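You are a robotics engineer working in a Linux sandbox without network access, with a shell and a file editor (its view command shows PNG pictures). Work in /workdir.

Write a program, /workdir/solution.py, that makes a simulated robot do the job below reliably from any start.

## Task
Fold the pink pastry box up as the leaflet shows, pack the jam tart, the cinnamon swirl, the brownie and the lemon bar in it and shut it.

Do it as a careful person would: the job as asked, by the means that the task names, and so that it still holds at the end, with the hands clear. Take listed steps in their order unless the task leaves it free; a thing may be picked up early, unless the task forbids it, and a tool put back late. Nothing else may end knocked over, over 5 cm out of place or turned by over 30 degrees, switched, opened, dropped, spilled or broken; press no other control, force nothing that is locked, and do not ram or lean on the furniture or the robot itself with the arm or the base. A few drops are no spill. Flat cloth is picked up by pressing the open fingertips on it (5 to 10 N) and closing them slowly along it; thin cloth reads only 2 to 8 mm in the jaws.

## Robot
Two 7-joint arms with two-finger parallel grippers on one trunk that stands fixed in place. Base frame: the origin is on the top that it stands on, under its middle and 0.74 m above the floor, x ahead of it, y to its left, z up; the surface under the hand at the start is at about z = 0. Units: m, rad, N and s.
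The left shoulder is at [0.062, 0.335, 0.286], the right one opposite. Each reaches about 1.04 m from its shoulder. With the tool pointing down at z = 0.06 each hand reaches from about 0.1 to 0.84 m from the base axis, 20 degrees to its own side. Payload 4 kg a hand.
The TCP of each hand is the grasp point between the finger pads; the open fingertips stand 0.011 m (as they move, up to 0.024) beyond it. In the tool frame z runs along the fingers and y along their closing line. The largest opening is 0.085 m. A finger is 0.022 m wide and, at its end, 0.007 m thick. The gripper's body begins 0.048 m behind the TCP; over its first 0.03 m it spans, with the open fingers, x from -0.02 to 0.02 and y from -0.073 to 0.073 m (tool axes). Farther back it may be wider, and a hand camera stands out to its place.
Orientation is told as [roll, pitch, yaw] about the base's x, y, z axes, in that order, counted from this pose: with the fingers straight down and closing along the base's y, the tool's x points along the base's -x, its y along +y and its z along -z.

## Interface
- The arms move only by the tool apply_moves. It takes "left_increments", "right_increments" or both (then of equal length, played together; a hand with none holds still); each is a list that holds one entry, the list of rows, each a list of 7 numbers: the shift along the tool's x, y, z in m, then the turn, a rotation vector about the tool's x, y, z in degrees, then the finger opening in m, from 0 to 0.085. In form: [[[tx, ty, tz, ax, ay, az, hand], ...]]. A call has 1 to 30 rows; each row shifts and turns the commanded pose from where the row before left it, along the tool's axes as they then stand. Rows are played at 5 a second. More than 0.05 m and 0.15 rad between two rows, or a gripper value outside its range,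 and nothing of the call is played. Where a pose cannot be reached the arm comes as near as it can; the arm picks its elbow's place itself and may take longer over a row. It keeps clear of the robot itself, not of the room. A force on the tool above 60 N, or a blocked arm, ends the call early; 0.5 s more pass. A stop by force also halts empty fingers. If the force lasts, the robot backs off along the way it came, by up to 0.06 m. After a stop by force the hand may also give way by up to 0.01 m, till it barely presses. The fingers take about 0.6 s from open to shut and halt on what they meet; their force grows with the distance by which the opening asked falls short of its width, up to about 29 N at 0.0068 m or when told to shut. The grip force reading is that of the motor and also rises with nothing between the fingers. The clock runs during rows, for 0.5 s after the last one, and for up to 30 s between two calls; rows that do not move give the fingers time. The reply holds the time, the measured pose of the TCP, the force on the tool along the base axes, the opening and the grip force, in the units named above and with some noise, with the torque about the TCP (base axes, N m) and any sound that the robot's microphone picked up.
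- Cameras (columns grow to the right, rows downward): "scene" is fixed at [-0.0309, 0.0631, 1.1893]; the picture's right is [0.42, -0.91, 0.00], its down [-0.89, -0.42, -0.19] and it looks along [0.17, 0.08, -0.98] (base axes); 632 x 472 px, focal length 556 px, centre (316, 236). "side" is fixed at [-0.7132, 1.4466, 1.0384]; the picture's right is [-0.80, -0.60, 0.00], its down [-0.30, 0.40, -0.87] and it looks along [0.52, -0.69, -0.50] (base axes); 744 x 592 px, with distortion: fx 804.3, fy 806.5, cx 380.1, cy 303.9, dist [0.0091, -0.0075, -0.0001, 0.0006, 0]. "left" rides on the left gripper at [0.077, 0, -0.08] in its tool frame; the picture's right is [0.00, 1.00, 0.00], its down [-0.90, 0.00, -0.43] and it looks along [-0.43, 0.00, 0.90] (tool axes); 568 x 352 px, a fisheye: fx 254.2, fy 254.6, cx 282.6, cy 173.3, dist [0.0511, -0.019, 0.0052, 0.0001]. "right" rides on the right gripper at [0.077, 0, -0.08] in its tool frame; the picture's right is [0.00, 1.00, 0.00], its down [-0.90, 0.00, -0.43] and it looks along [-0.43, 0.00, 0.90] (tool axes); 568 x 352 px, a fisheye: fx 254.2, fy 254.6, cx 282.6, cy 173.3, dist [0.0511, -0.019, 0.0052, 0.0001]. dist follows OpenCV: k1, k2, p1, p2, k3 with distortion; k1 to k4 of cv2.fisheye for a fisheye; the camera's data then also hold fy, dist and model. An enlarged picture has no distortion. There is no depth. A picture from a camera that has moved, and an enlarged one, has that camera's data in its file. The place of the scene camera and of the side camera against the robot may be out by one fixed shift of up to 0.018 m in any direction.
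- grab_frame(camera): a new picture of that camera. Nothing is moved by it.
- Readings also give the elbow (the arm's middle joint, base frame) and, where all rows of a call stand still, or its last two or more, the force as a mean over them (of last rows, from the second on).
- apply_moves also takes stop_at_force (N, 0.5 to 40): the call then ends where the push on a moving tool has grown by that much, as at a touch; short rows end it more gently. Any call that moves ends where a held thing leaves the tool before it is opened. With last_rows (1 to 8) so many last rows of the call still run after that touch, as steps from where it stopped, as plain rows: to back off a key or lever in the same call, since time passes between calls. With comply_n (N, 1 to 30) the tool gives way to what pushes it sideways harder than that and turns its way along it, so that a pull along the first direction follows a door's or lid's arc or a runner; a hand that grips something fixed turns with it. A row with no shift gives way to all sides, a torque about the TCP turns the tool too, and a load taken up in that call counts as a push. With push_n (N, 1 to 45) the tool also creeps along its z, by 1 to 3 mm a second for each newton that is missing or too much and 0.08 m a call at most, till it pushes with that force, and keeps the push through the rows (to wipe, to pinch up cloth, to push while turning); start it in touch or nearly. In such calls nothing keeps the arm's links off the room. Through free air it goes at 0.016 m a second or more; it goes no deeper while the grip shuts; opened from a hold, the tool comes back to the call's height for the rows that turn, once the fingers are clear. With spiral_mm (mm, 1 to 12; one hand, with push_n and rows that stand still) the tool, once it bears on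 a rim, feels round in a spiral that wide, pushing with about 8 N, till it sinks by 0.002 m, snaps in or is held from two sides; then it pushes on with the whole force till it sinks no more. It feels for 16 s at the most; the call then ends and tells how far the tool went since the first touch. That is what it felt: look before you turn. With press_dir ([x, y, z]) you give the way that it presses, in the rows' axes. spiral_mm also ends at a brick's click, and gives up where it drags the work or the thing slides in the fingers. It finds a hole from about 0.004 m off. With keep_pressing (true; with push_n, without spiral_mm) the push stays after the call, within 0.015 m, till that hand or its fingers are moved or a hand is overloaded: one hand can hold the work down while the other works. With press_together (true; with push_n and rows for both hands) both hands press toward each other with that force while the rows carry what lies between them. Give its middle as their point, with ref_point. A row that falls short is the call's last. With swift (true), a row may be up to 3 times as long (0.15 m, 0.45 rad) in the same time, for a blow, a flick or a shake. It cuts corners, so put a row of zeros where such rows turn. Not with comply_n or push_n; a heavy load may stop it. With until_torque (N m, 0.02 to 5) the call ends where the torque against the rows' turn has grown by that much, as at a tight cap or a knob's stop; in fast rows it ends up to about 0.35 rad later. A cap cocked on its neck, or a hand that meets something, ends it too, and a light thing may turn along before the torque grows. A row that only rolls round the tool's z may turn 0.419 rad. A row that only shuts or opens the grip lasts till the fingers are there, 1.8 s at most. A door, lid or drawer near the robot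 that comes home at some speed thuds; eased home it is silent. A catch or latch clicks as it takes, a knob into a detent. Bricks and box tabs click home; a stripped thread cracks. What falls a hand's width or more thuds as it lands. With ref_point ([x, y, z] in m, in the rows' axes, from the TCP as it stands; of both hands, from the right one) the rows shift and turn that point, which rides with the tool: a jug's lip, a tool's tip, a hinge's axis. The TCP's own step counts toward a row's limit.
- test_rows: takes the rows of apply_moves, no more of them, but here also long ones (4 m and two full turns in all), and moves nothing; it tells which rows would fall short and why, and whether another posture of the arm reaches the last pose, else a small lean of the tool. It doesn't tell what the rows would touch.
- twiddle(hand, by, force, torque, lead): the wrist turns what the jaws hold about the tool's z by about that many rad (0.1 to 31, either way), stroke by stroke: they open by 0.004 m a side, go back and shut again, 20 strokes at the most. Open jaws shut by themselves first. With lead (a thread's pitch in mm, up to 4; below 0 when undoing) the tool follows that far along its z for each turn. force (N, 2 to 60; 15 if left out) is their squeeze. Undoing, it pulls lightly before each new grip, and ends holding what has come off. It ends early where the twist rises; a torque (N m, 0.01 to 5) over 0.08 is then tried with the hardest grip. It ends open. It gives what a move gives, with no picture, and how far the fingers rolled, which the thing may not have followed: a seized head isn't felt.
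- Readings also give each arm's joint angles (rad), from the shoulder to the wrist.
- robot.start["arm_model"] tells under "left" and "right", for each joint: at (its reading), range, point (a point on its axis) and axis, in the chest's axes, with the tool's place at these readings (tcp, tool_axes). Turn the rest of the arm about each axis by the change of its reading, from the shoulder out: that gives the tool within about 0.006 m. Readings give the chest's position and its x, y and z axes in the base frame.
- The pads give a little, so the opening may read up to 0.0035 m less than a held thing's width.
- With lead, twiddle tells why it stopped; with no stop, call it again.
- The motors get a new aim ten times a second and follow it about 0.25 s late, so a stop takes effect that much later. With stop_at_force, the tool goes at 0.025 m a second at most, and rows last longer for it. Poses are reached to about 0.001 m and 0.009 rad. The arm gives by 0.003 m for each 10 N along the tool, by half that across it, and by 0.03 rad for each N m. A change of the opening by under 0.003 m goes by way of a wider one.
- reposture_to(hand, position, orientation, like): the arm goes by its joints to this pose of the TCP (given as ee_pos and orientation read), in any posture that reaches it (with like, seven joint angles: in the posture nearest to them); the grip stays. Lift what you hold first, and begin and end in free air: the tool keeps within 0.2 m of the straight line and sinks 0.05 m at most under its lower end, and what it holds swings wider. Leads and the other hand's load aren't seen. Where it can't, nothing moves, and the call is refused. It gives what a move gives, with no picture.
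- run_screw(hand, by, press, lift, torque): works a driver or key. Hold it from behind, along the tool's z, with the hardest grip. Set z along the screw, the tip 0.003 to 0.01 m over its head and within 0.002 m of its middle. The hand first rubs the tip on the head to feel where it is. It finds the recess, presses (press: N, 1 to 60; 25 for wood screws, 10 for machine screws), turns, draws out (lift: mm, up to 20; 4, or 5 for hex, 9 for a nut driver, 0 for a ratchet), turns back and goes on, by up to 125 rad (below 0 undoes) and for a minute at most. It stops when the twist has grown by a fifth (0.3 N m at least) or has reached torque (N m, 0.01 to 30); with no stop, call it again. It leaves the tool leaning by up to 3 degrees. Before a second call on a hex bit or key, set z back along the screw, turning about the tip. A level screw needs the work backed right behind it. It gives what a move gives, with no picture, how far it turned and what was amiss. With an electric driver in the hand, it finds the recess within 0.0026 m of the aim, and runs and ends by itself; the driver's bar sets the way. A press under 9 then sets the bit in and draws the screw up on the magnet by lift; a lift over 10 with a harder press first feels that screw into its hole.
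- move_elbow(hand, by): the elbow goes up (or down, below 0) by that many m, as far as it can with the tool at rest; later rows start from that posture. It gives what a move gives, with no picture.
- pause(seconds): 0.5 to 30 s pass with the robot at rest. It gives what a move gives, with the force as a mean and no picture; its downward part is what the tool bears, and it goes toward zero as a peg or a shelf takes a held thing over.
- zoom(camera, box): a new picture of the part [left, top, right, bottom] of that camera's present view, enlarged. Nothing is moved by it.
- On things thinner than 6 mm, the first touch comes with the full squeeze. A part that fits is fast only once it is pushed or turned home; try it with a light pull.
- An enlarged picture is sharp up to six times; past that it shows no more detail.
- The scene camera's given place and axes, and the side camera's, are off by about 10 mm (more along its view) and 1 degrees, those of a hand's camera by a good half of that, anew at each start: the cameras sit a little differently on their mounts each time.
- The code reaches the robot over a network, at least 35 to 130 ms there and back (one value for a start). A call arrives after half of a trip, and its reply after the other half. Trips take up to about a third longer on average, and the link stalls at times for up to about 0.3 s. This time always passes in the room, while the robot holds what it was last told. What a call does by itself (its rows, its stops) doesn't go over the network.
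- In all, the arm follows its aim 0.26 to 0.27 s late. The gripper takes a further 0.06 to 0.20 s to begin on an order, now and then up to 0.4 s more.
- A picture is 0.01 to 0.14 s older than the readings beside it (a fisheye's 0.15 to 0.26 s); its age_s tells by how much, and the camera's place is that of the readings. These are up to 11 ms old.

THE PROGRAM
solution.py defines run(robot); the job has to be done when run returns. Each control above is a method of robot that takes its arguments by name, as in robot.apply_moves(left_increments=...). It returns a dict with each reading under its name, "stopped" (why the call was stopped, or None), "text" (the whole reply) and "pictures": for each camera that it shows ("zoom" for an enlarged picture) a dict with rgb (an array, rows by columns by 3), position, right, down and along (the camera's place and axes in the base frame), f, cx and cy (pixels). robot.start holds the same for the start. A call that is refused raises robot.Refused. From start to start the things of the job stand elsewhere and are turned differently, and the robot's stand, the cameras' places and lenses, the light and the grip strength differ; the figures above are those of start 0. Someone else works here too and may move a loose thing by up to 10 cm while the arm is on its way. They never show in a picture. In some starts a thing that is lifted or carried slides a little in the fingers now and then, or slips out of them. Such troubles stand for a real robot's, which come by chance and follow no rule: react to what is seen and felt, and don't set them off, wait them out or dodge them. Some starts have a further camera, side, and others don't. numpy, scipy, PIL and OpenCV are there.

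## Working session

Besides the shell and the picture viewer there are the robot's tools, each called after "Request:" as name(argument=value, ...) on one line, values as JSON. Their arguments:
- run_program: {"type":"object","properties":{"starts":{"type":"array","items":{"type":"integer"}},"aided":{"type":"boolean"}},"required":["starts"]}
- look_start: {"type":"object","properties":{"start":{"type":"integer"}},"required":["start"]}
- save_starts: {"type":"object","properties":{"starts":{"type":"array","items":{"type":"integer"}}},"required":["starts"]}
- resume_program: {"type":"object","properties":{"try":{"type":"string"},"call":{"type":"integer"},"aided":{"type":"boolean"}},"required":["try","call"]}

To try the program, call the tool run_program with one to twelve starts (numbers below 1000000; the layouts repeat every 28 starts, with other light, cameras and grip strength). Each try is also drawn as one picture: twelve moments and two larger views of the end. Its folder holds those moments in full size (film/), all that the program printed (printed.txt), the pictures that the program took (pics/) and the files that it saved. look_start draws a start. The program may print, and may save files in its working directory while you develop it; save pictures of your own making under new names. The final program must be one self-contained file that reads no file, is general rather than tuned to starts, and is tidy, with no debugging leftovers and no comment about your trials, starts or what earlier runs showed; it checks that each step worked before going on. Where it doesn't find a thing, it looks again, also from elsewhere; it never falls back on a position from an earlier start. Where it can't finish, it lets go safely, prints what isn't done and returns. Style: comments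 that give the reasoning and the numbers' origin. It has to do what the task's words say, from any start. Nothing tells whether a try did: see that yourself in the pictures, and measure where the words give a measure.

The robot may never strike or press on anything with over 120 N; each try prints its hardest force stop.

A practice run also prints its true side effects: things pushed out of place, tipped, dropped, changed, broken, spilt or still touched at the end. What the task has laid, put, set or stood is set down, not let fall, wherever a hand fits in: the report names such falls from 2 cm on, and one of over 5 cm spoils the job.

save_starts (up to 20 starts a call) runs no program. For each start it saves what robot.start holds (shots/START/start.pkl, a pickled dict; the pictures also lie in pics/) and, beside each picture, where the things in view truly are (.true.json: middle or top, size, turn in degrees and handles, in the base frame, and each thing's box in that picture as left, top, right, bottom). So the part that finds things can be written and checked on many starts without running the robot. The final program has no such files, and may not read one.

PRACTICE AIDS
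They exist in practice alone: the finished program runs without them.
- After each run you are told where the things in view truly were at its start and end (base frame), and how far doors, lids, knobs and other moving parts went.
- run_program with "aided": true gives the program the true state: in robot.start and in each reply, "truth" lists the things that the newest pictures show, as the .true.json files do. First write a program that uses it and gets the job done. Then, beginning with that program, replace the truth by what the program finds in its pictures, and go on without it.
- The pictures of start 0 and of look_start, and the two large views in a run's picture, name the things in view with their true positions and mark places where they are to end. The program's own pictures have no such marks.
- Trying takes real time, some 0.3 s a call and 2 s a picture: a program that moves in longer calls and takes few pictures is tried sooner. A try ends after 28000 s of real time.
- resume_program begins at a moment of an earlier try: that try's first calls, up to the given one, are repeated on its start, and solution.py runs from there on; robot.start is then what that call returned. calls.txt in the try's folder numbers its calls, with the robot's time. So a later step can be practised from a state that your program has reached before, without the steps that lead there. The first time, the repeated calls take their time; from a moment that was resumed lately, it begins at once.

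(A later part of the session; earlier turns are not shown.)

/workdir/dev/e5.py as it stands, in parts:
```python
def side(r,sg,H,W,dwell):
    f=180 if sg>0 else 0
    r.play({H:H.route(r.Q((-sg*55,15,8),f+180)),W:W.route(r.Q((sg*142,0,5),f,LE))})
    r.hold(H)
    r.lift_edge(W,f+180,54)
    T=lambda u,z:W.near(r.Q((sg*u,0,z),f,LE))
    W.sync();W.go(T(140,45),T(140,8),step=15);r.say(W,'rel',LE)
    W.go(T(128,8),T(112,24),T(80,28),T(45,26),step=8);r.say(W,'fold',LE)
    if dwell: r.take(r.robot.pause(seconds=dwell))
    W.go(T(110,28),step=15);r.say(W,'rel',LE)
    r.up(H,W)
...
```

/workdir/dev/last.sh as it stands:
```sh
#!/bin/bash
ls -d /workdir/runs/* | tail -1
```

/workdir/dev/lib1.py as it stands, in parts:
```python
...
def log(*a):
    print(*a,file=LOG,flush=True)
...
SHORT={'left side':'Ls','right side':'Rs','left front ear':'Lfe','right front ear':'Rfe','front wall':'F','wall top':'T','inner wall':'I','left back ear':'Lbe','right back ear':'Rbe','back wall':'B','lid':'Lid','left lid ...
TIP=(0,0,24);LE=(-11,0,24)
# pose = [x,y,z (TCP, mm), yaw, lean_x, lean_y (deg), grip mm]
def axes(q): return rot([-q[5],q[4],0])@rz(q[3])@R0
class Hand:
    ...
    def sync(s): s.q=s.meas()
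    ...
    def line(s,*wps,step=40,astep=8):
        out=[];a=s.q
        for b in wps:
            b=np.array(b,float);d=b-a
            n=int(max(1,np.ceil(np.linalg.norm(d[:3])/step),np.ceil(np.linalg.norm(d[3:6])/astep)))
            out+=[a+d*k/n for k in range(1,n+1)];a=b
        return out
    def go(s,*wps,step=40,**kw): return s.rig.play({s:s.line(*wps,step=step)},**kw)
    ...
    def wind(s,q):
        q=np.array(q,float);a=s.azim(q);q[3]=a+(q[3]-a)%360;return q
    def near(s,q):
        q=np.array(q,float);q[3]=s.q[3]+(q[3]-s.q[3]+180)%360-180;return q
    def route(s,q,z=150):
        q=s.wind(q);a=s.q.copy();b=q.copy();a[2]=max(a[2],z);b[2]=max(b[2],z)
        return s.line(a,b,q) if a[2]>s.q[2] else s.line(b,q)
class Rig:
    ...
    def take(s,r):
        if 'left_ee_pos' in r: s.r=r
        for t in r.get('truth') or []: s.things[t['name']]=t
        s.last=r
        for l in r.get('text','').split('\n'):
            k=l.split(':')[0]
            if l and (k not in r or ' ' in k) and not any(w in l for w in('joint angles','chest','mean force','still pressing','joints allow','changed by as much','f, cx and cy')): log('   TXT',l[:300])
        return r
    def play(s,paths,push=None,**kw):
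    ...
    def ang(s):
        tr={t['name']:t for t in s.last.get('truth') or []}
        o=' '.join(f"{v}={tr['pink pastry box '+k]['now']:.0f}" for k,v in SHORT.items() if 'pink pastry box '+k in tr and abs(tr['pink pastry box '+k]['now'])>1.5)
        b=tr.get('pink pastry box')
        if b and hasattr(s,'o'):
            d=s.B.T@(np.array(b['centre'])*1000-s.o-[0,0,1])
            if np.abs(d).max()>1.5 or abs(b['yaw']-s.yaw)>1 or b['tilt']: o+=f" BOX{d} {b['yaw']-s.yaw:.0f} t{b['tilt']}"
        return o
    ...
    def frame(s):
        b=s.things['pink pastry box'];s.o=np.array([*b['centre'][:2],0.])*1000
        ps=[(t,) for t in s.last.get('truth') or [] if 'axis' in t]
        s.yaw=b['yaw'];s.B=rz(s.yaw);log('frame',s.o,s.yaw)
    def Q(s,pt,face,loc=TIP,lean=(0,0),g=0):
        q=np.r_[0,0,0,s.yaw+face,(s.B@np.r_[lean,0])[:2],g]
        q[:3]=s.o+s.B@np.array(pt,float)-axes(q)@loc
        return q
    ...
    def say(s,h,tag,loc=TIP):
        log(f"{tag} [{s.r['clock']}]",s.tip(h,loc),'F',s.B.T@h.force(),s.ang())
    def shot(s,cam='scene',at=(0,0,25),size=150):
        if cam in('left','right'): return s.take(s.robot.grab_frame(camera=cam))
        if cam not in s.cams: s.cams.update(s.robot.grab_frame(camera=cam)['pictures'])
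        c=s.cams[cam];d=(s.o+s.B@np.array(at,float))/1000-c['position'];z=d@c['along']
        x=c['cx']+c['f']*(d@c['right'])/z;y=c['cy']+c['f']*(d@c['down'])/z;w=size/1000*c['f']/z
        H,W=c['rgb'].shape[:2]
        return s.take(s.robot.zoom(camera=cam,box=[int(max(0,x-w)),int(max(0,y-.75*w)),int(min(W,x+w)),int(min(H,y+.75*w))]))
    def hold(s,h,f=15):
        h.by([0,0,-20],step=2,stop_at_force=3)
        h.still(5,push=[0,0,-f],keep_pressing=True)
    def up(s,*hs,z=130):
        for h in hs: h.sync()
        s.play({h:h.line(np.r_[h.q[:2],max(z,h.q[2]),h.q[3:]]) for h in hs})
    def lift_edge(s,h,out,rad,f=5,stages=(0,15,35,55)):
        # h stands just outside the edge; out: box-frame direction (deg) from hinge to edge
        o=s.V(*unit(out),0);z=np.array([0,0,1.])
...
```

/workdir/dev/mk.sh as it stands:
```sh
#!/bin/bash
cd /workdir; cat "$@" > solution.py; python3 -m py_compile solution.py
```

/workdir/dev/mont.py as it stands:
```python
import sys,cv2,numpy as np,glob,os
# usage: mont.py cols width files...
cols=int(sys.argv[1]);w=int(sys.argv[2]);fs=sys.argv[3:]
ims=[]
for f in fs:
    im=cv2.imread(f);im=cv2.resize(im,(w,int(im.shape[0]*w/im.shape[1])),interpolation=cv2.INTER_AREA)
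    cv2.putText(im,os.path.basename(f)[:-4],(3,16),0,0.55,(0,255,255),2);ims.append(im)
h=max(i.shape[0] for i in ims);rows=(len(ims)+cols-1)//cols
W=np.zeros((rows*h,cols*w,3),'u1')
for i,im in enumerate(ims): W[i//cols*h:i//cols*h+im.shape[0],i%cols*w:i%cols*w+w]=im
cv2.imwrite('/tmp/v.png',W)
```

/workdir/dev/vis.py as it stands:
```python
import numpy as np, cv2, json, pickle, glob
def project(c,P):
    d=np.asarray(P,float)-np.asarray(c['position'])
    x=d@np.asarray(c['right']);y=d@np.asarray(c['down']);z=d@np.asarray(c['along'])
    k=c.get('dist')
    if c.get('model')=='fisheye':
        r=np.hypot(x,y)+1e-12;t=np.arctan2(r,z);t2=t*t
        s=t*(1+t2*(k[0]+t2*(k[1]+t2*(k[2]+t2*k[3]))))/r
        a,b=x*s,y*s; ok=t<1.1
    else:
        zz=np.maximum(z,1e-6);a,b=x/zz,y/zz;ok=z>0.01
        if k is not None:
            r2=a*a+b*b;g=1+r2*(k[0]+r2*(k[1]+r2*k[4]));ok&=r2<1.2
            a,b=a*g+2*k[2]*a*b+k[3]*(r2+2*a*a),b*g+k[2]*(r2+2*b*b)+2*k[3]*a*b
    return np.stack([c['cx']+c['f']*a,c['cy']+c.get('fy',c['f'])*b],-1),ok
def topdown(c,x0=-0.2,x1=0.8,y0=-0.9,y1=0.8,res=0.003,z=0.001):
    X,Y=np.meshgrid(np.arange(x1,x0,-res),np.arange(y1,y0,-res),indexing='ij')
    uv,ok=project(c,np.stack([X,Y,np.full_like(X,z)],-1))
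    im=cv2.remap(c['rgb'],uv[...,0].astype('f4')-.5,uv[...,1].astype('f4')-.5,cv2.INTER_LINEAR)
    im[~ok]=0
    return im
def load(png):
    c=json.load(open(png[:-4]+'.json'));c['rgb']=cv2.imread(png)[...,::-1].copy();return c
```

View /workdir/start0/pics/000_side.png

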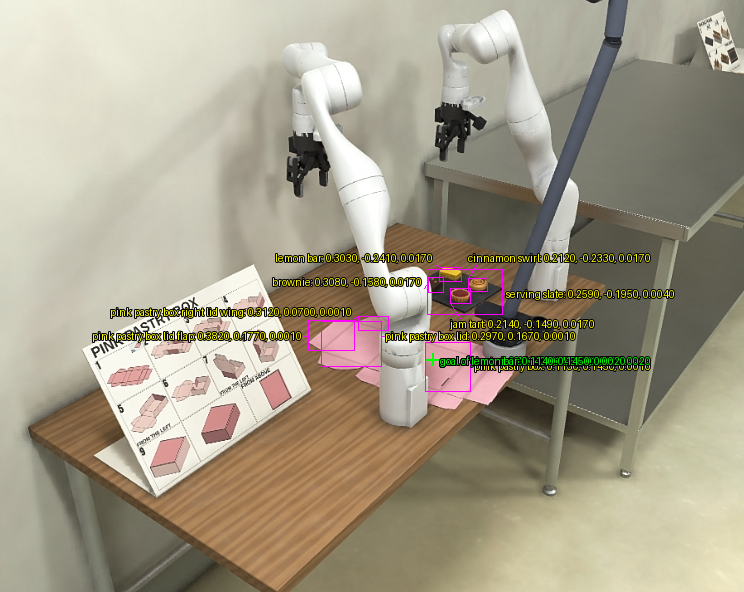

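View /workdir/start0/pics/000_scene.png

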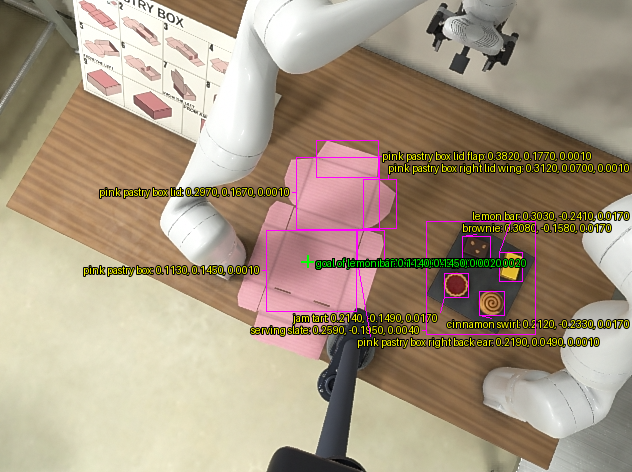

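```bash
cd /workdir && ls runs/015_start4/pics runs/015_start4 && python3 dev/mont.py 2 640 runs/015_start4/pics/*.png && cat shots/4/pics/*scene.true.json | head -c 3500
```

```text
runs/015_start4:
calls.txt
film
film.png
log.txt
pics
printed.txt
solution.py

runs/015_start4/pics:
000_left.json
000_left.png
000_right.json
000_right.png
000_scene.json
000_scene.png
000_side.json
000_side.png
046_zoom.json
046_zoom.png
047_zoom.json
047_zoom.png
051_left.json
051_left.png
052_zoom.json
052_zoom.png
{"time_s": 0.0, "things": [{"name": "pink pastry box", "centre": [0.197, 0.054, 0.001], "size": [0.162, 0.134, 0.002], "yaw": -91.0, "tilt": 0, "foot_top_z": [0.0, 0.002], "box": [258, 234, 350, 318]}, {"name": "jam tart", "centre": [0.215, -0.234, 0.017], "size": [0.051, 0.051, 0.018], "yaw": -68.0, "tilt": 0, "foot_top_z": [0.008, 0.026], "box": [417, 309, 442, 334]}, {"name": "pink pastry box inside", "top": [0.198, 0.054, 0.002], "size": [0.136, 0.101], "yaw": -91.0}, {"name": "cinnamon swirl", "centre": [0.25, -0.31, 0.017], "size": [0.05, 0.05, 0.018], "yaw": -28.0, "tilt": 0, "foot_top_z": [0.008, 0.027], "box": [455, 310, 480, 334]}, {"name": "brownie", "centre": [0.302, -0.2, 0.017], "size": [0.05, 0.04, 0.018], "yaw": -60.0, "tilt": 0, "foot_top_z": [0.008, 0.026], "box": [416, 269, 442, 289]}, {"name": "lemon bar", "centre": [0.336, -0.276, 0.017], "size": [0.054, 0.034, 0.018], "yaw": -148.0, "tilt": 0, "foot_top_z": [0.008, 0.026], "box": [456, 267, 478, 294]}, {"name": "pink pastry box right lid wing", "centre": [0.384, -0.047, 0.001], "handles": [[0.397, -0.065, 0.001]], "moves": "turns", "axis": [-1.0, 0.01, 0.0], "pivot": [0.381, -0.026, 0.001], "now": 0.0, "shut_open": [90.0, 0.0], "box": [359, 201, 395, 242]}, {"name": "pink pastry box right back ear", "centre":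 [0.289, -0.055, 0.001], "handles": [[0.311, -0.051, 0.001]], "moves": "turns", "axis": [-0.01, -1.0, 0.0], "pivot": [0.26, -0.055, 0.001], "now": 0.0, "shut_open": [90.0, 0.0], "box": [350, 243, 378, 275]}, {"name": "pink pastry box lid", "centre": [0.382, 0.051, 0.001], "moves": "turns", "axis": [-0.01, -1.0, 0.0], "pivot": [0.318, 0.052, 0.001], "now": 0.0, "shut_open": [90.0, 0.0], "box": [297, 169, 379, 243]}, {"name": "pink pastry box back wall", "centre": [0.291, 0.053, 0.001], "moves": "turns", "axis": [-0.01, -1.0, 0.0], "pivot": [0.264, 0.053, 0.001], "now": -0.0, "shut_open": [90.0, 0.0], "box": [285, 214, 360, 264]}, {"name": "pink pastry box lid flap", "centre": [0.468, 0.05, 0.001], "handles": [[0.484, 0.05, 0.001]], "moves": "turns", "axis": [-0.01, -1.0, 0.0], "pivot": [0.445, 0.051, 0.001], "now": 0.0, "shut_open": [90.0, 0.0], "box": [323, 156, 383, 195]}, {"name": "pink pastry box right side", "centre": [0.196, -0.054, 0.001], "moves": "turns", "axis": [-1.0, 0.01, 0.0], "pivot": [0.196, -0.027, 0.001], "now": -0.0, "shut_open": [90.0, 0.0], "box": [324, 265, 371, 328]}, {"name": "pink pastry box left lid wing", "centre": [0.386, 0.15, 0.001], "handles": [[0.4, 0.168, 0.001]], "moves": "turns", "axis": [1.0, -0.01, 0.0], "pivot": [0.383, 0.129, 0.001], "now": 0.0, "shut_open": [90.0, 0.0], "box": [290, 169, 320, 212]}, {"name": "serving slate", "centre": [0.275, -0.254, 0.004], "size": [0.17, 0.19, 0.008], "yaw": -68.0, "tilt": 0, "foot_top_z": [0.0, 0.008], "box": [407, 258, 487, 348]}, {"name": "pink pastry box left back ear", "centre": [0.292, 0.16, 0.001], "handles": [[0.314, 0.149, 0.001]], "moves": "turns", "axis": [-0.01, -1.0, 0.0], "pivot": [0.263, 0.161, 0.001], "now": 0.0, "shut_open": [90.0, 0.0], "box": [264, 205, 295, 234]}, {"name": "pink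 pastry box right front ear", "centre": [0.102, -0.053, 0.001], "handles": [[0.079, -0.048, 0.001]], "moves": "turns", "axis": [0.01, 1.0, 0.0], "pivot": [0.131, -0.054, 0.001], "now": -0.0, "shut_open": [90.0, 0.0], "box": [313, 317, 346, 351]}]}
```

```bash
cd /workdir && python3 dev/mont.py 2 600 runs/015_start4/pics/04*.png runs/015_start4/pics/05*.png; cat runs/015_start4/printed.txt | head -20
```

```text
(no output)
```

View /tmp/v.png

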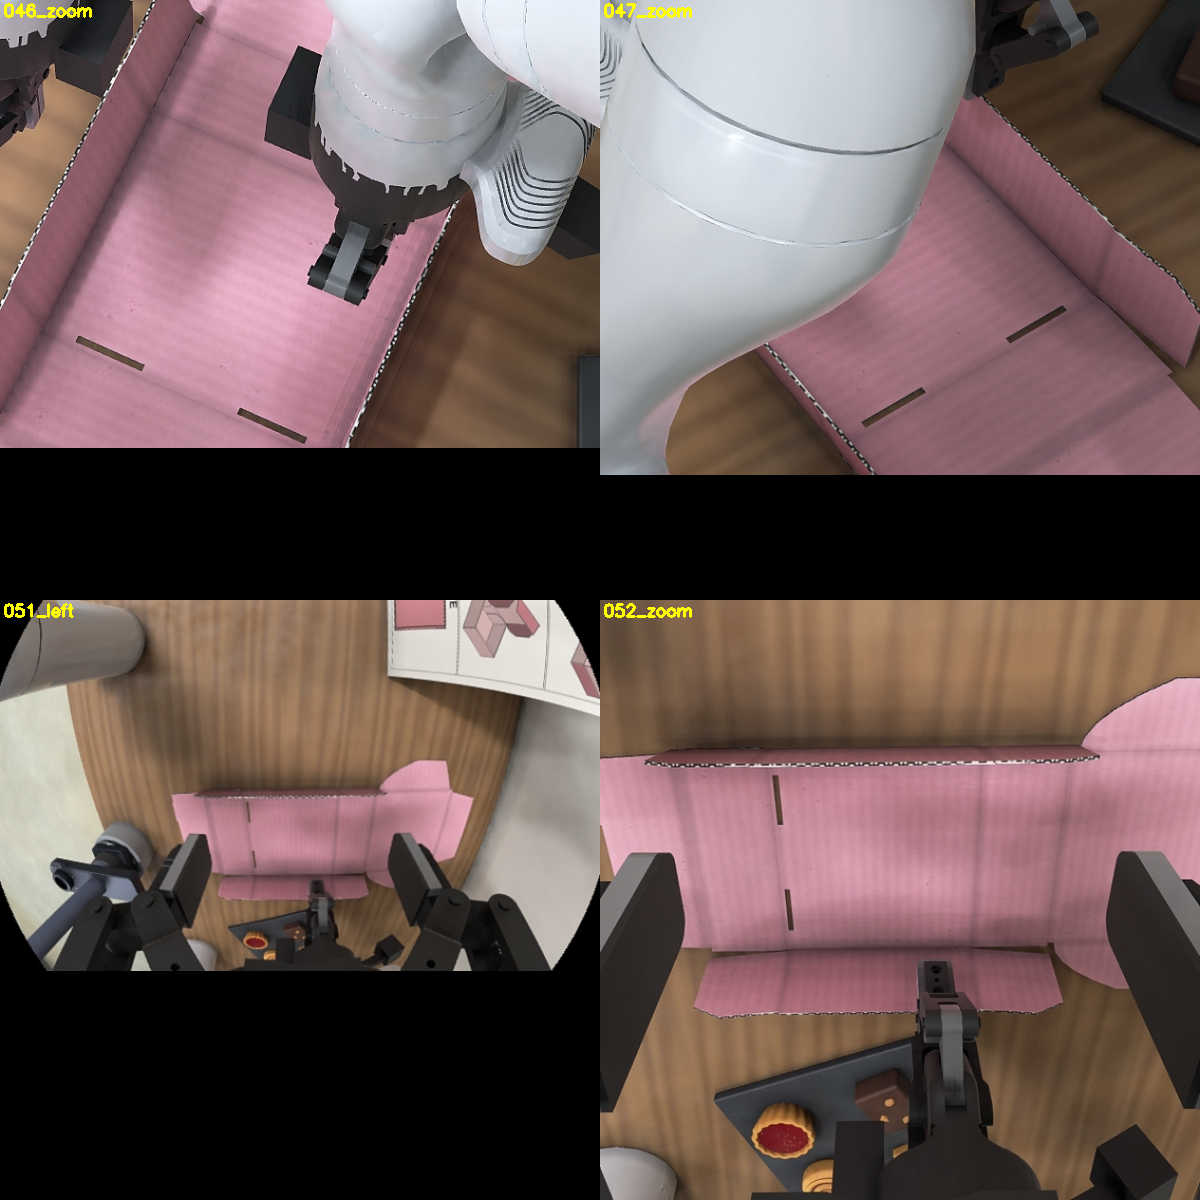

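```bash
cd /workdir && ls runs/003_start6/pics runs/004_start4/pics | head -50
```

```text
runs/003_start6/pics:
000_left.json
000_left.png
000_right.json
000_right.png
000_scene.json
000_scene.png
000_side.json
000_side.png
001_zoom.json
001_zoom.png
002_zoom.json
002_zoom.png
003_zoom.json
003_zoom.png
004_zoom.json
004_zoom.png
005_zoom.json
005_zoom.png
006_zoom.json
006_zoom.png
007_zoom.json
007_zoom.png
008_zoom.json
008_zoom.png
009_zoom.json
009_zoom.png
010_zoom.json
010_zoom.png
011_zoom.json
011_zoom.png
012_zoom.json
012_zoom.png

runs/004_start4/pics:
000_left.json
000_left.png
000_right.json
000_right.png
000_scene.json
000_scene.png
000_side.json
000_side.png
027_scene.json
027_scene.png
029_scene.json
029_scene.png
031_left.json
031_left.png
032_zoom.json
```

```bash
cd /workdir && python3 dev/mont.py 4 400 runs/003_start6/pics/0*zoom.png
```

```text
(no output)
```

View /tmp/v.png

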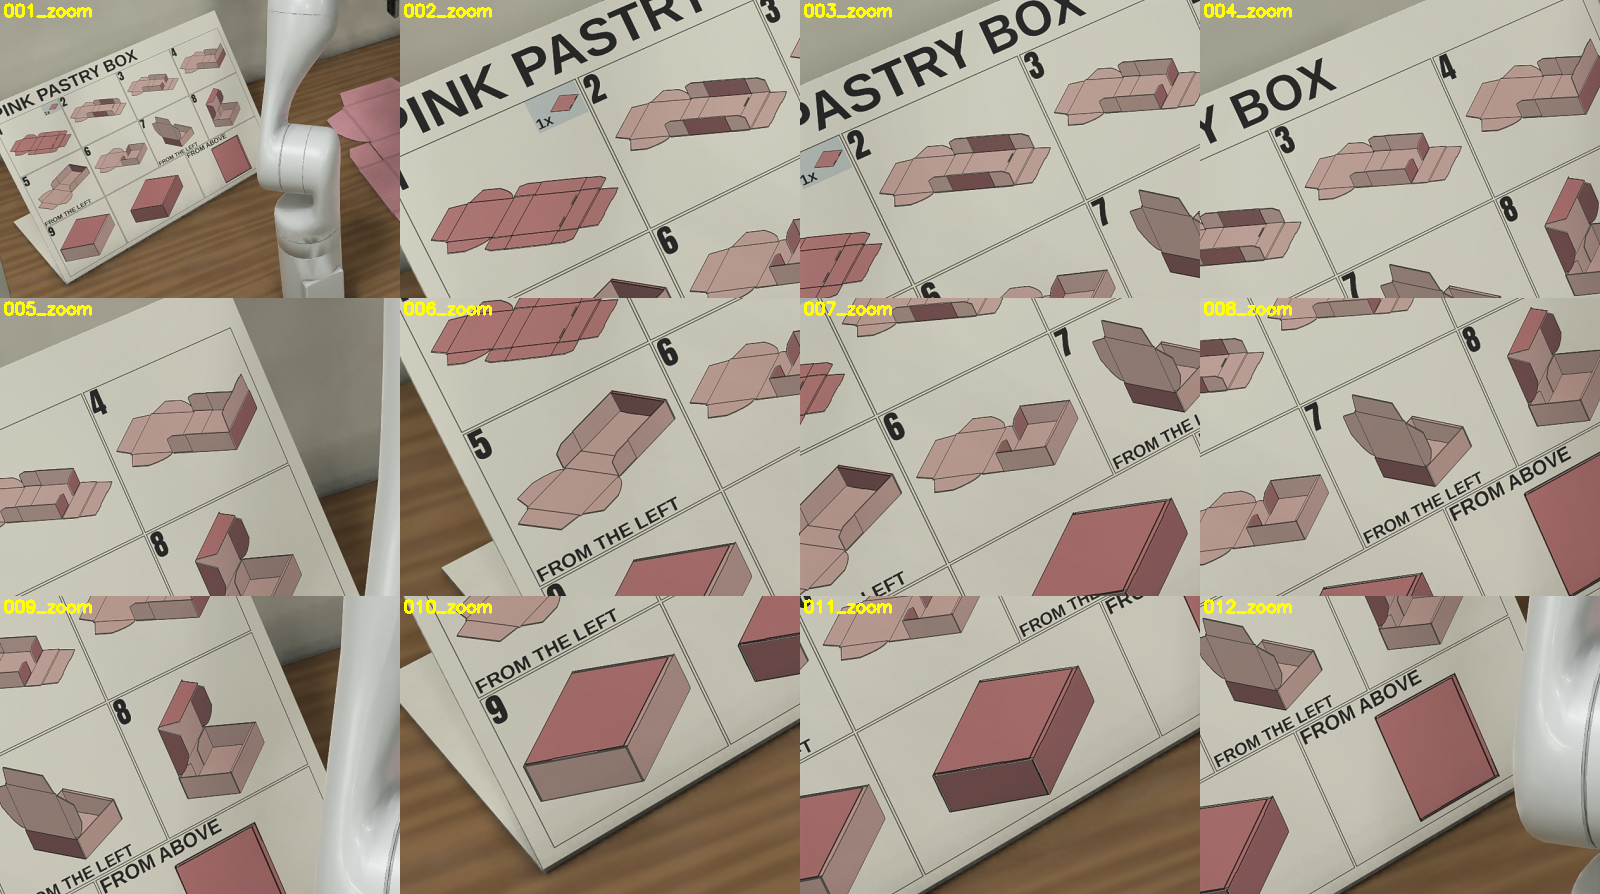

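```bash
cd /workdir && cat > dev/e6.py <<'EOF'
def ear(r,sg,fb,W,top=145,dwell=10,rad=38,z=12):
    # sg: +1 right; fb: -1 front, +1 back
    hinge=np.array([sg*81,fb*64.5])
    def P(a,off=0):
        a=np.radians(a);d=np.array([-sg*np.sin(a),fb*np.cos(a)]);n=np.array([-sg*np.cos(a),-fb*np.sin(a)])
        p=hinge+d*rad-n*(1+off)
        return r.Q((*p,z),np.degrees(np.arctan2(n[1],n[0])),LE)
    mid=W.wind(P(top/2))[3]
    def U(q):
        q[3]=mid+(q[3]-mid+180)%360-180;return q
    a=U(P(0,22));b=a.copy();b[2]=max(110,W.q[2])
    W.go(np.r_[W.q[:2],b[2],W.q[3:]],b,a)
    for a0,a1 in((0,60),(60,110),(110,top)):
        r.play({W:[U(P(t)) for t in np.linspace(a0,a1,8)]});r.say(W,'ear',LE)
    r.take(r.robot.pause(seconds=dwell));r.say(W,'dwell',LE)
    r.play({W:[U(P(t)) for t in np.linspace(top,55,13)]});r.say(W,'rel',LE)
    r.up(W)
def run(robot):
    r=Rig(robot);r.frame();L,R=r.L,r.R
    log(r.ang(),L.q,R.q)
    sg=-1;H=R;W=L;f=0
    r.hold(H) if H.q[2]<40 else (H.go(H.near(r.Q((55,15,8),180))),r.hold(H))
    T=lambda u,z:W.near(r.Q((sg*u,0,z),f,LE))
    W.go(T(115,26));W.go(T(80,28),T(54,26),step=8);r.say(W,'fold',LE)
    r.take(r.robot.pause(seconds=20))
    W.go(T(110,28),step=15);r.say(W,'rel',LE)
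    r.up(H,W)
    r.play({L:L.route(r.Q((-35,50,8),-45)),R:R.route(r.Q((120,-100,100),180))});r.hold(L)
    ear(r,1,-1,R,145,10)
    r.up(L)
    r.play({R:R.route(r.Q((35,50,8),225)),L:L.route(r.Q((-120,-100,100),0))});r.hold(R)
    ear(r,-1,-1,L,155,10)
    r.up(R)
    r.play({R:R.route(r.Q((200,50,150),180)),L:L.route(r.Q((-200,-50,150),0))})
    r.shot('scene');r.shot('side')
EOF
dev/mk.sh dev/lib1.py dev/e6.py
```

```text
(no output)
```

Request:
resume_program(try="015_start4", call=34, aided=true)

```text
start 4: the program ran to its end; ended at 207 s after 39 calls; force stops 0; side effects: none; picture: runs/016_start4/film.png
truly, at the start (base frame, m): pink pastry box middle [0.197, 0.054, 0.001], turned -91.0 degrees; jam tart middle [0.215, -0.234, 0.017], turned -68.0 degrees; pink pastry box inside top [0.198, 0.054, 0.002], turned -91.0 degrees; cinnamon swirl middle [0.25, -0.31, 0.017], turned -28.0 degrees; brownie middle [0.302, -0.2, 0.017], turned -60.0 degrees; lemon bar middle [0.336, -0.276, 0.017], turned -148.0 degrees; pink pastry box right lid wing middle [0.384, -0.047, 0.001], turned to 0.0 degrees (shut 90.0, open 0.0); pink pastry box right back ear middle [0.289, -0.055, 0.001], turned to 0.0 degrees (shut 90.0, open 0.0); pink pastry box lid middle [0.382, 0.051, 0.001], turned to 0.0 degrees (shut 90.0, open 0.0); pink pastry box back wall middle [0.291, 0.053, 0.001], turned to -0.0 degrees (shut 90.0, open 0.0); pink pastry box lid flap middle [0.468, 0.05, 0.001], turned to 0.0 degrees (shut 90.0, open 0.0); pink pastry box right side middle [0.196, -0.054, 0.001], turned to -0.0 degrees (shut 90.0, open 0.0); pink pastry box left lid wing middle [0.386, 0.15, 0.001], turned to 0.0 degrees (shut 90.0, open 0.0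); serving slate middle [0.275, -0.254, 0.004], turned -68.0 degrees; pink pastry box left back ear middle [0.292, 0.16, 0.001], turned to 0.0 degrees (shut 90.0, open 0.0); pink pastry box right front ear middle [0.102, -0.053, 0.001], turned to -0.0 degrees (shut 90.0, open 0.0)
truly, at the end (base frame, m): pink pastry box middle [0.296, 0.031, 0.001], turned -90.0 degrees; jam tart middle [0.215, -0.234, 0.017], turned -68.0 degrees; pink pastry box inside top [0.297, 0.031, 0.002], turned -90.0 degrees; cinnamon swirl middle [0.25, -0.31, 0.017], turned -28.0 degrees; brownie middle [0.302, -0.2, 0.017], turned -60.0 degrees; lemon bar middle [0.336, -0.276, 0.017], turned -148.0 degrees; pink pastry box right back ear middle [0.39, -0.057, 0.027], turned to -8.6 degrees (shut 90.0, open 0.0); pink pastry box right side middle [0.297, -0.054, 0.028], turned to 81.3 degrees (shut 90.0, open 0.0); pink pastry box left side middle [0.295, 0.119, 0.027], turned to 74.9 degrees (shut 90.0, open 0.0); serving slate middle [0.275, -0.254, 0.004], turned -68.0 degrees; pink pastry box left front ear middle [0.229, 0.091, 0.034], turned to 85.6 degrees (shut 90.0, open 0.0); pink pastry box right front ear middle [0.229, -0.025, 0.032], turned to 85.1 degrees (shut 90.0, open 0.0); pink pastry box left back ear middle [0.389, 0.121, 0.027], turned to -1.2 degrees (shut 90.0, open 0.0); pink pastry box right lid wing middle [0.485, -0.065, 0.001], turned to 0.0 degrees (shut 90.0, open 0.0); pink pastry box back wall middle [0.39, 0.032, 0.001], turned to 0.1 degrees (shut 90.0, open 0.0); pink pastry box front wall middle [0.202, 0.031, 0.001], turned to 0.0 degrees (shut 90.0, open 0.0)
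truly, parts that move: pink pastry box right lid wing turns from 90 (shut) to 0 (open) degrees: 0 at the start, 0 to 0.1 on the way, 0 at the end; pink pastry box right back ear turns from 90 (shut) to 0 (open) degrees: 0 at the start, -21.6 to 0.2 on the way, -8.6 at the end; pink pastry box lid turns from 90 (shut) to 0 (open) degrees: 0 at the start, -0.1 to 0 on the way, -0.1 at the end; pink pastry box back wall turns from 90 (shut) to 0 (open) degrees: -0 at the start, -0 to 1.5 on the way, 0.1 at the end; pink pastry box lid flap turns from 90 (shut) to 0 (open) degrees: 0 at the start, 0 to 0 on the way, 0 at the end; pink pastry box right side turns from 90 (shut) to 0 (open) degrees: -0 at the start, -0 to 146.9 on the way, 81.3 at the end; pink pastry box left lid wing turns from 90 (shut) to 0 (open) degrees: 0 at the start, 0 to 0.1 on the way, 0.1 at the end; pink pastry box left back ear turns from 90 (shut) to 0 (open) degrees: 0 at the start, -11.1 to 0.3 on the way, -1.2 at the end
```

```bash
cd /workdir && d=$(dev/last.sh); cat $d/log.txt; python3 dev/mont.py 2 600 $d/pics/*zoom.png; tail -4 $d/calls.txt
```

```text
frame [293.  30.   0.] -89.0
Ls=72 Rs=87 Rfe=-9 Rbe=-9 [290.1 150.7 130.3 271.2  -0.3   0.4   0. ] [309.9 -24.9 123.5  91.3  -0.1  -0.1   0. ]
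fold [87.5] [-55.2   0.   25.7] F [-2.2 -0.1  0.6] Ls=138 Rs=87 Rfe=-9 Rbe=-9
rel [109.5] [-110.2    0.6   27.9] F [-0.5 -0.6 -0.4] Ls=79 Rs=87 Rfe=-9 Rbe=-9
ear [129.6] [ 50.8 -88.2   7.5] F [ 4.7 -7.6  6.8] Ls=79 Rs=95 Rfe=52 F=-5 T=3 Rbe=-9 BOX[-1.  2.  2.] -1 t1
ear [131.8] [ 45.4 -53.2   5.4] F [-0.2 -2.8  0.1] Ls=79 Rs=90 Rfe=113 Rbe=-9 BOX[-0.9  3.   0. ] -1 t0
ear [134.0] [ 58.7 -34.1   5.4] F [ 0.7 -0.2  0. ] Ls=79 Rs=82 Rfe=144 Rbe=-9 BOX[-0.9  3.   0. ] -1 t0
dwell [144.5] [ 58.7 -34.3   5.4] F [-0.2 -0.3  0. ] Ls=79 Rs=82 Rfe=144 Rbe=-9 BOX[0.1 3.  0. ] -1 t0
rel [147.7] [ 52.  -87.7   5.3] F [-0.4  0.7 -0.2] Ls=79 Rs=81 Rfe=85 Rbe=-9 BOX[0.1 3.  0. ] -1 t0
ear [176.6] [-49.3 -88.    9.4] F [-5.4 -5.1  6.5] Ls=92 Rs=81 Lfe=54 Rfe=85 Rbe=-9 BOX[-0.9  3.   0. ] -1 t0
ear [178.7] [-43.8 -54.8   7.4] F [ 0.6 -0.4  1.2] Ls=87 Rs=81 Lfe=105 Rfe=85 Rbe=-9 BOX[-0.9  3.   0. ] -1 t0
ear [180.9] [-62.2 -33.4   6.7] F [0.3 0.1 0.4] Ls=75 Rs=81 Lfe=145 Rfe=85 Rbe=-9 BOX[-0.9  3.   0. ] -1 t0
dwell [191.4] [-62.3 -33.5   6.7] F [ 0.2 -0.2  0.2] Ls=75 Rs=81 Lfe=144 Rfe=85 Rbe=-9 BOX[-0.9  3.   0. ] -1 t0
rel [194.6] [-49.4 -90.3   8.2] F [-0.1  1.   0.4] Ls=75 Rs=81 Lfe=86 Rfe=85 Rbe=-9 BOX[-0.9  3.   0. ] -1 t0
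70 206.5 s grab_frame
71 206.5 s zoom
72 206.6 s grab_frame
73 206.7 s zoom
```

View /tmp/v.png

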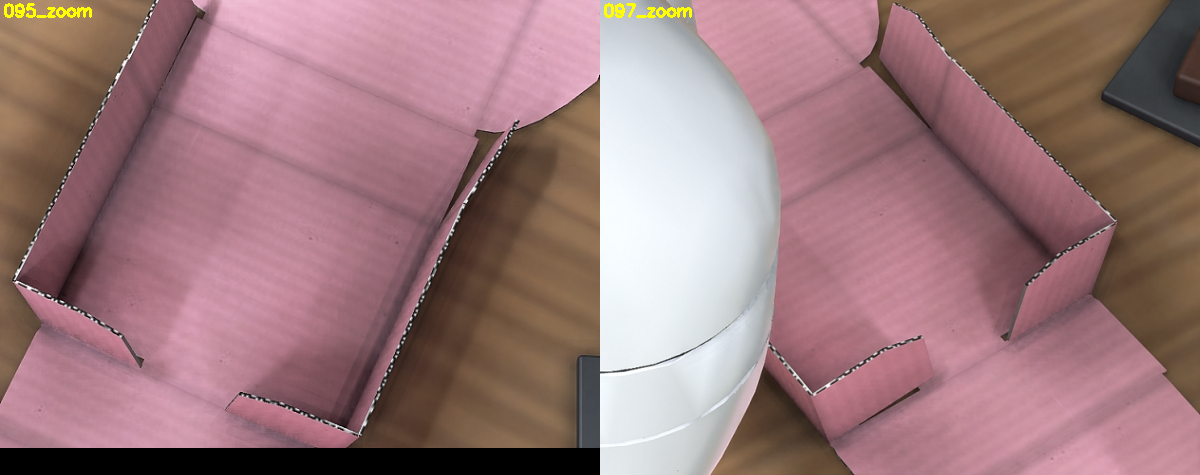

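```bash
cd /workdir && python3 - <<'EOF'
s=open('dev/lib1.py').read()
s=s.replace("""        s.play({h:h.line(np.r_[h.q[:2],max(z,h.q[2]),h.q[3:]]) for h in hs})
""","""        s.play({h:h.line(np.r_[h.q[:2],max(z,h.q[2]),h.q[3:]]) for h in hs})
        for h in hs: h.sync()
""")
s=s.replace("TIP=(0,0,24);LE=(-11,0,24)","""TIP=(0,0,24);LE=(-11,0,24)
def depth(g): return 24-57*(1-np.sqrt(1-(max(g/2-5,0)/57)**2))*0.93""")
s=s[:s.index("def side(")] if "def side(" in s else s
open('dev/lib1.py','w').write(s)
EOF
cat > dev/e7.py <<'EOF'
def run(robot):
    r=Rig(robot);r.frame();L,R=r.L,r.R
    log(r.ang(),L.q,R.q)
    H,W=L,R
    r.play({H:H.route(r.Q((0,48,8),-90,lean=(0,12))),W:W.route(r.Q((0,-188,5),90,LE))})
    r.hold(H)
    r.lift_edge(W,-90,55)
    T=lambda v,z:W.near(r.Q((0,v,z),90,LE))
    W.sync();W.go(T(-186,45),step=15);W.sync();W.go(T(-186,5),step=15);r.say(W,'rel',LE)
    for v,z in[(-170,6),(-155,30),(-135,52),(-110,66),(-85,74),(-60,78),(-45,75)]:
        W.go(T(v,z),step=8);r.say(W,'up',LE)
    r.take(robot.pause(seconds=10));r.shot('side')
    W.go(T(-80,78),T(-125,78),step=12);r.say(W,'rel',LE)
    r.up(W)
    r.shot('side')
EOF
dev/mk.sh dev/lib1.py dev/e7.py
```

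```text
(no output)
```

Request:
resume_program(try="016_start4", call=69, aided=true)

```text
start 4: the program ran to its end; ended at 260 s after 25 calls; force stops 0; side effects: pastry box is still touched; picture: runs/017_start4/film.png
truly, at the start (base frame, m): pink pastry box middle [0.197, 0.054, 0.001], turned -91.0 degrees; jam tart middle [0.215, -0.234, 0.017], turned -68.0 degrees; pink pastry box inside top [0.198, 0.054, 0.002], turned -91.0 degrees; cinnamon swirl middle [0.25, -0.31, 0.017], turned -28.0 degrees; brownie middle [0.302, -0.2, 0.017], turned -60.0 degrees; lemon bar middle [0.336, -0.276, 0.017], turned -148.0 degrees; pink pastry box right lid wing middle [0.384, -0.047, 0.001], turned to 0.0 degrees (shut 90.0, open 0.0); pink pastry box right back ear middle [0.289, -0.055, 0.001], turned to 0.0 degrees (shut 90.0, open 0.0); pink pastry box lid middle [0.382, 0.051, 0.001], turned to 0.0 degrees (shut 90.0, open 0.0); pink pastry box back wall middle [0.291, 0.053, 0.001], turned to -0.0 degrees (shut 90.0, open 0.0); pink pastry box lid flap middle [0.468, 0.05, 0.001], turned to 0.0 degrees (shut 90.0, open 0.0); pink pastry box right side middle [0.196, -0.054, 0.001], turned to -0.0 degrees (shut 90.0, open 0.0); pink pastry box left lid wing middle [0.386, 0.15, 0.001], turned to 0.0 degrees (shut 90.0, open 0.0); serving slate middle [0.275, -0.254, 0.004], turned -68.0 degrees; pink pastry box left back ear middle [0.292, 0.16, 0.001], turned to 0.0 degrees (shut 90.0, open 0.0); pink pastry box right front ear middle [0.102, -0.053, 0.001], turned to -0.0 degrees (shut 90.0, open 0.0)
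truly, at the end (base frame, m): pink pastry box middle [0.296, 0.03, 0.001], turned -89.0 degrees; jam tart middle [0.215, -0.234, 0.017], turned -68.0 degrees; pink pastry box inside top [0.297, 0.03, 0.002], turned -89.0 degrees; cinnamon swirl middle [0.25, -0.31, 0.017], turned -28.0 degrees; brownie middle [0.302, -0.2, 0.017], turned -60.0 degrees; lemon bar middle [0.336, -0.276, 0.017], turned -148.0 degrees; pink pastry box back wall middle [0.39, 0.031, 0.001], turned to 0.1 degrees (shut 90.0, open 0.0); pink pastry box right back ear middle [0.39, -0.058, 0.027], turned to -8.5 degrees (shut 90.0, open 0.0); pink pastry box left back ear middle [0.389, 0.119, 0.027], turned to -1.1 degrees (shut 90.0, open 0.0); pink pastry box right side middle [0.297, -0.055, 0.028], turned to 82.1 degrees (shut 90.0, open 0.0); pink pastry box left side middle [0.295, 0.117, 0.027], turned to 76.6 degrees (shut 90.0, open 0.0); pink pastry box inner wall middle [0.144, 0.029, 0.002], turned to 0.1 degrees (shut 90.0, open 0.0); pink pastry box wall top middle [0.173, 0.029, 0.001], turned to 1.1 degrees (shut 90.0, open 0.0); pink pastry box right front ear middle [0.229, -0.026, 0.032], turned to 85.0 degrees (shut 90.0, open 0.0); pink pastry box left front ear middle [0.229, 0.088, 0.034], turned to 86.6 degrees (shut 90.0, open 0.0); pink pastry box lid middle [0.481, 0.032, 0.001], turned to -0.1 degrees (shut 90.0, open 0.0)
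truly, parts that move: pink pastry box right lid wing turns from 90 (shut) to 0 (open) degrees: 0 at the start, 0 to 0 on the way, 0 at the end; pink pastry box right back ear turns from 90 (shut) to 0 (open) degrees: 0 at the start, -8.6 to 0 on the way, -8.5 at the end; pink pastry box lid turns from 90 (shut) to 0 (open) degrees: 0 at the start, -0.1 to 0 on the way, -0.1 at the end; pink pastry box back wall turns from 90 (shut) to 0 (open) degrees: -0 at the start, -0 to 1.3 on the way, 0.1 at the end; pink pastry box lid flap turns from 90 (shut) to 0 (open) degrees: 0 at the start, 0 to 0 on the way, 0 at the end; pink pastry box right side turns from 90 (shut) to 0 (open) degrees: -0 at the start, -0 to 94.7 on the way, 82.1 at the end; pink pastry box left lid wing turns from 90 (shut) to 0 (open) degrees: 0 at the start, 0 to 0.1 on the way, 0.1 at the end; pink pastry box left back ear turns from 90 (shut) to 0 (open) degrees: 0 at the start, -1.9 to 0 on the way, -1.1 at the end
```

```bash
cd /workdir && d=$(dev/last.sh); cat $d/log.txt; python3 dev/mont.py 2 600 $d/pics/*zoom.png; tail -4 $d/calls.txt
```

```text
frame [296.  31.   0.] -89.0
Ls=77 Rs=82 Lfe=87 Rfe=85 Rbe=-9 [240.8 230.1 174.4 271.2   0.5   0.    0. ] [ 343.6 -169.1  166.4   91.1    0.2    0.3    0. ]
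   TXT right hand out of reach, approached as far as the arm can: row 8 (row 8: the arm would meet the robot's body; short by 0.013 m and 0.0 rad)
edge [224.9] [   1.9 -165.9   16.6] F [-1.  -0.5  0.6] Ls=77 Rs=82 Lfe=87 Rfe=85 Rbe=-9
  arc [228.4] [   1.  -138.8   31.3] F [ 0.7 -0.4  0.5] Ls=77 Rs=82 Lfe=87 Rfe=85 Rbe=-9
  arc [231.4] [   1.8 -107.9   37.7] F [ 0.7 -0.1  0.4] Ls=77 Rs=82 Lfe=87 Rfe=85 Rbe=-8
  arc [234.4] [  1.5 -76.5  33.5] F [0.4 0.1 0.1] Ls=77 Rs=82 Lfe=87 Rfe=85 Rbe=-8
   TXT right hand out of reach, approached as far as the arm can: row 3 (row 3: the arm would meet the robot's body; short by 0.008 m and 0.0 rad)
rel [237.7] [  -1.  -186.2   11.6] F [-0.1  0.  -0.3] Ls=77 Rs=82 Rfe=85 Rbe=-8
up [238.8] [   1.1 -169.6    6.6] F [ 0.1 -0.9  0. ] Ls=77 Rs=82 Lfe=87 Rfe=85 Rbe=-8
up [240.2] [   0.7 -154.5   31.9] F [ 0.8 -0.3  0.6] Ls=77 Rs=82 Lfe=87 Rfe=85 Rbe=-8
up [241.6] [   1.2 -133.9   53. ] F [0.5 0.6 0.5] Ls=77 Rs=82 Lfe=87 Rfe=85 Rbe=-8
up [242.9] [   0.9 -109.5   66.5] F [-0.2  0.  -0.3] Ls=77 Rs=82 Lfe=87 Rfe=85 Rbe=-8
up [244.3] [  0.7 -85.4  75. ] F [ 0.1 -0.1 -1. ] Ls=77 Rs=82 Lfe=87 Rfe=85 Rbe=-8
up [245.7] [  0.3 -60.4  78.2] F [-0.1  0.2 -0.4] Ls=77 Rs=82 Lfe=87 Rfe=85 Rbe=-8
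up [246.6] [  0.9 -44.5  75.1] F [-0.3  0.5  0.2] Ls=77 Rs=82 Lfe=87 Rfe=85 Rbe=-8
rel [259.3] [   0.6 -126.    78.5] F [-0.1 -0.8 -0.3] Ls=77 Rs=82 Lfe=87 Rfe=85 Rbe=-8
91 257.3 s zoom
92 259.3 s apply_moves
93 260.0 s apply_moves
94 260.1 s zoom
```

View /tmp/v.png

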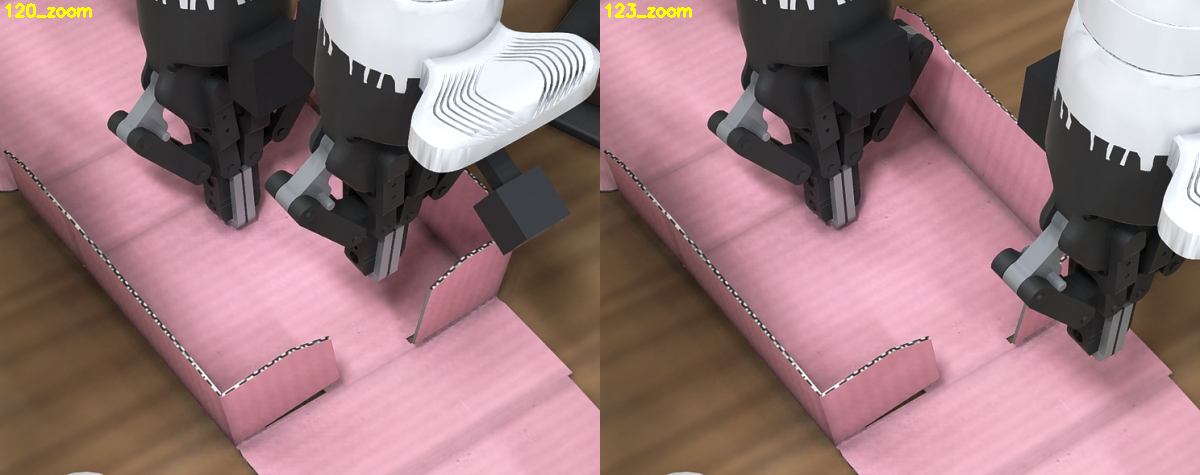

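```bash
cd /workdir && cat > /tmp/td.py <<'EOF'
import sys;sys.path.insert(0,'dev')
from vis import *
ims=[]
for s in range(28):
    c=load(glob.glob(f'shots/{s}/pics/*scene.png')[0])
    im=topdown(c,-0.15,0.75,-0.85,0.75,0.004)[...,::-1].copy()
    for x in (0,0.3,0.6): 
        r=int((0.75-x)/0.004);im[r,::4]=255
    for y in(-0.3,0,0.3):
        r=int((0.75-y)/0.004);im[::4,r]=255
    cv2.putText(im,str(s),(3,20),0,0.7,(0,255,255),2);ims.append(im)
h,w=ims[0].shape[:2];W=np.zeros((7*h,4*w,3),'u1')
for i,im in enumerate(ims): W[i//4*h:i//4*h+h,i%4*w:i%4*w+w]=im
cv2.imwrite('/tmp/v.png',W)
EOF
python3 /tmp/td.py
```

```text
(no output)
```

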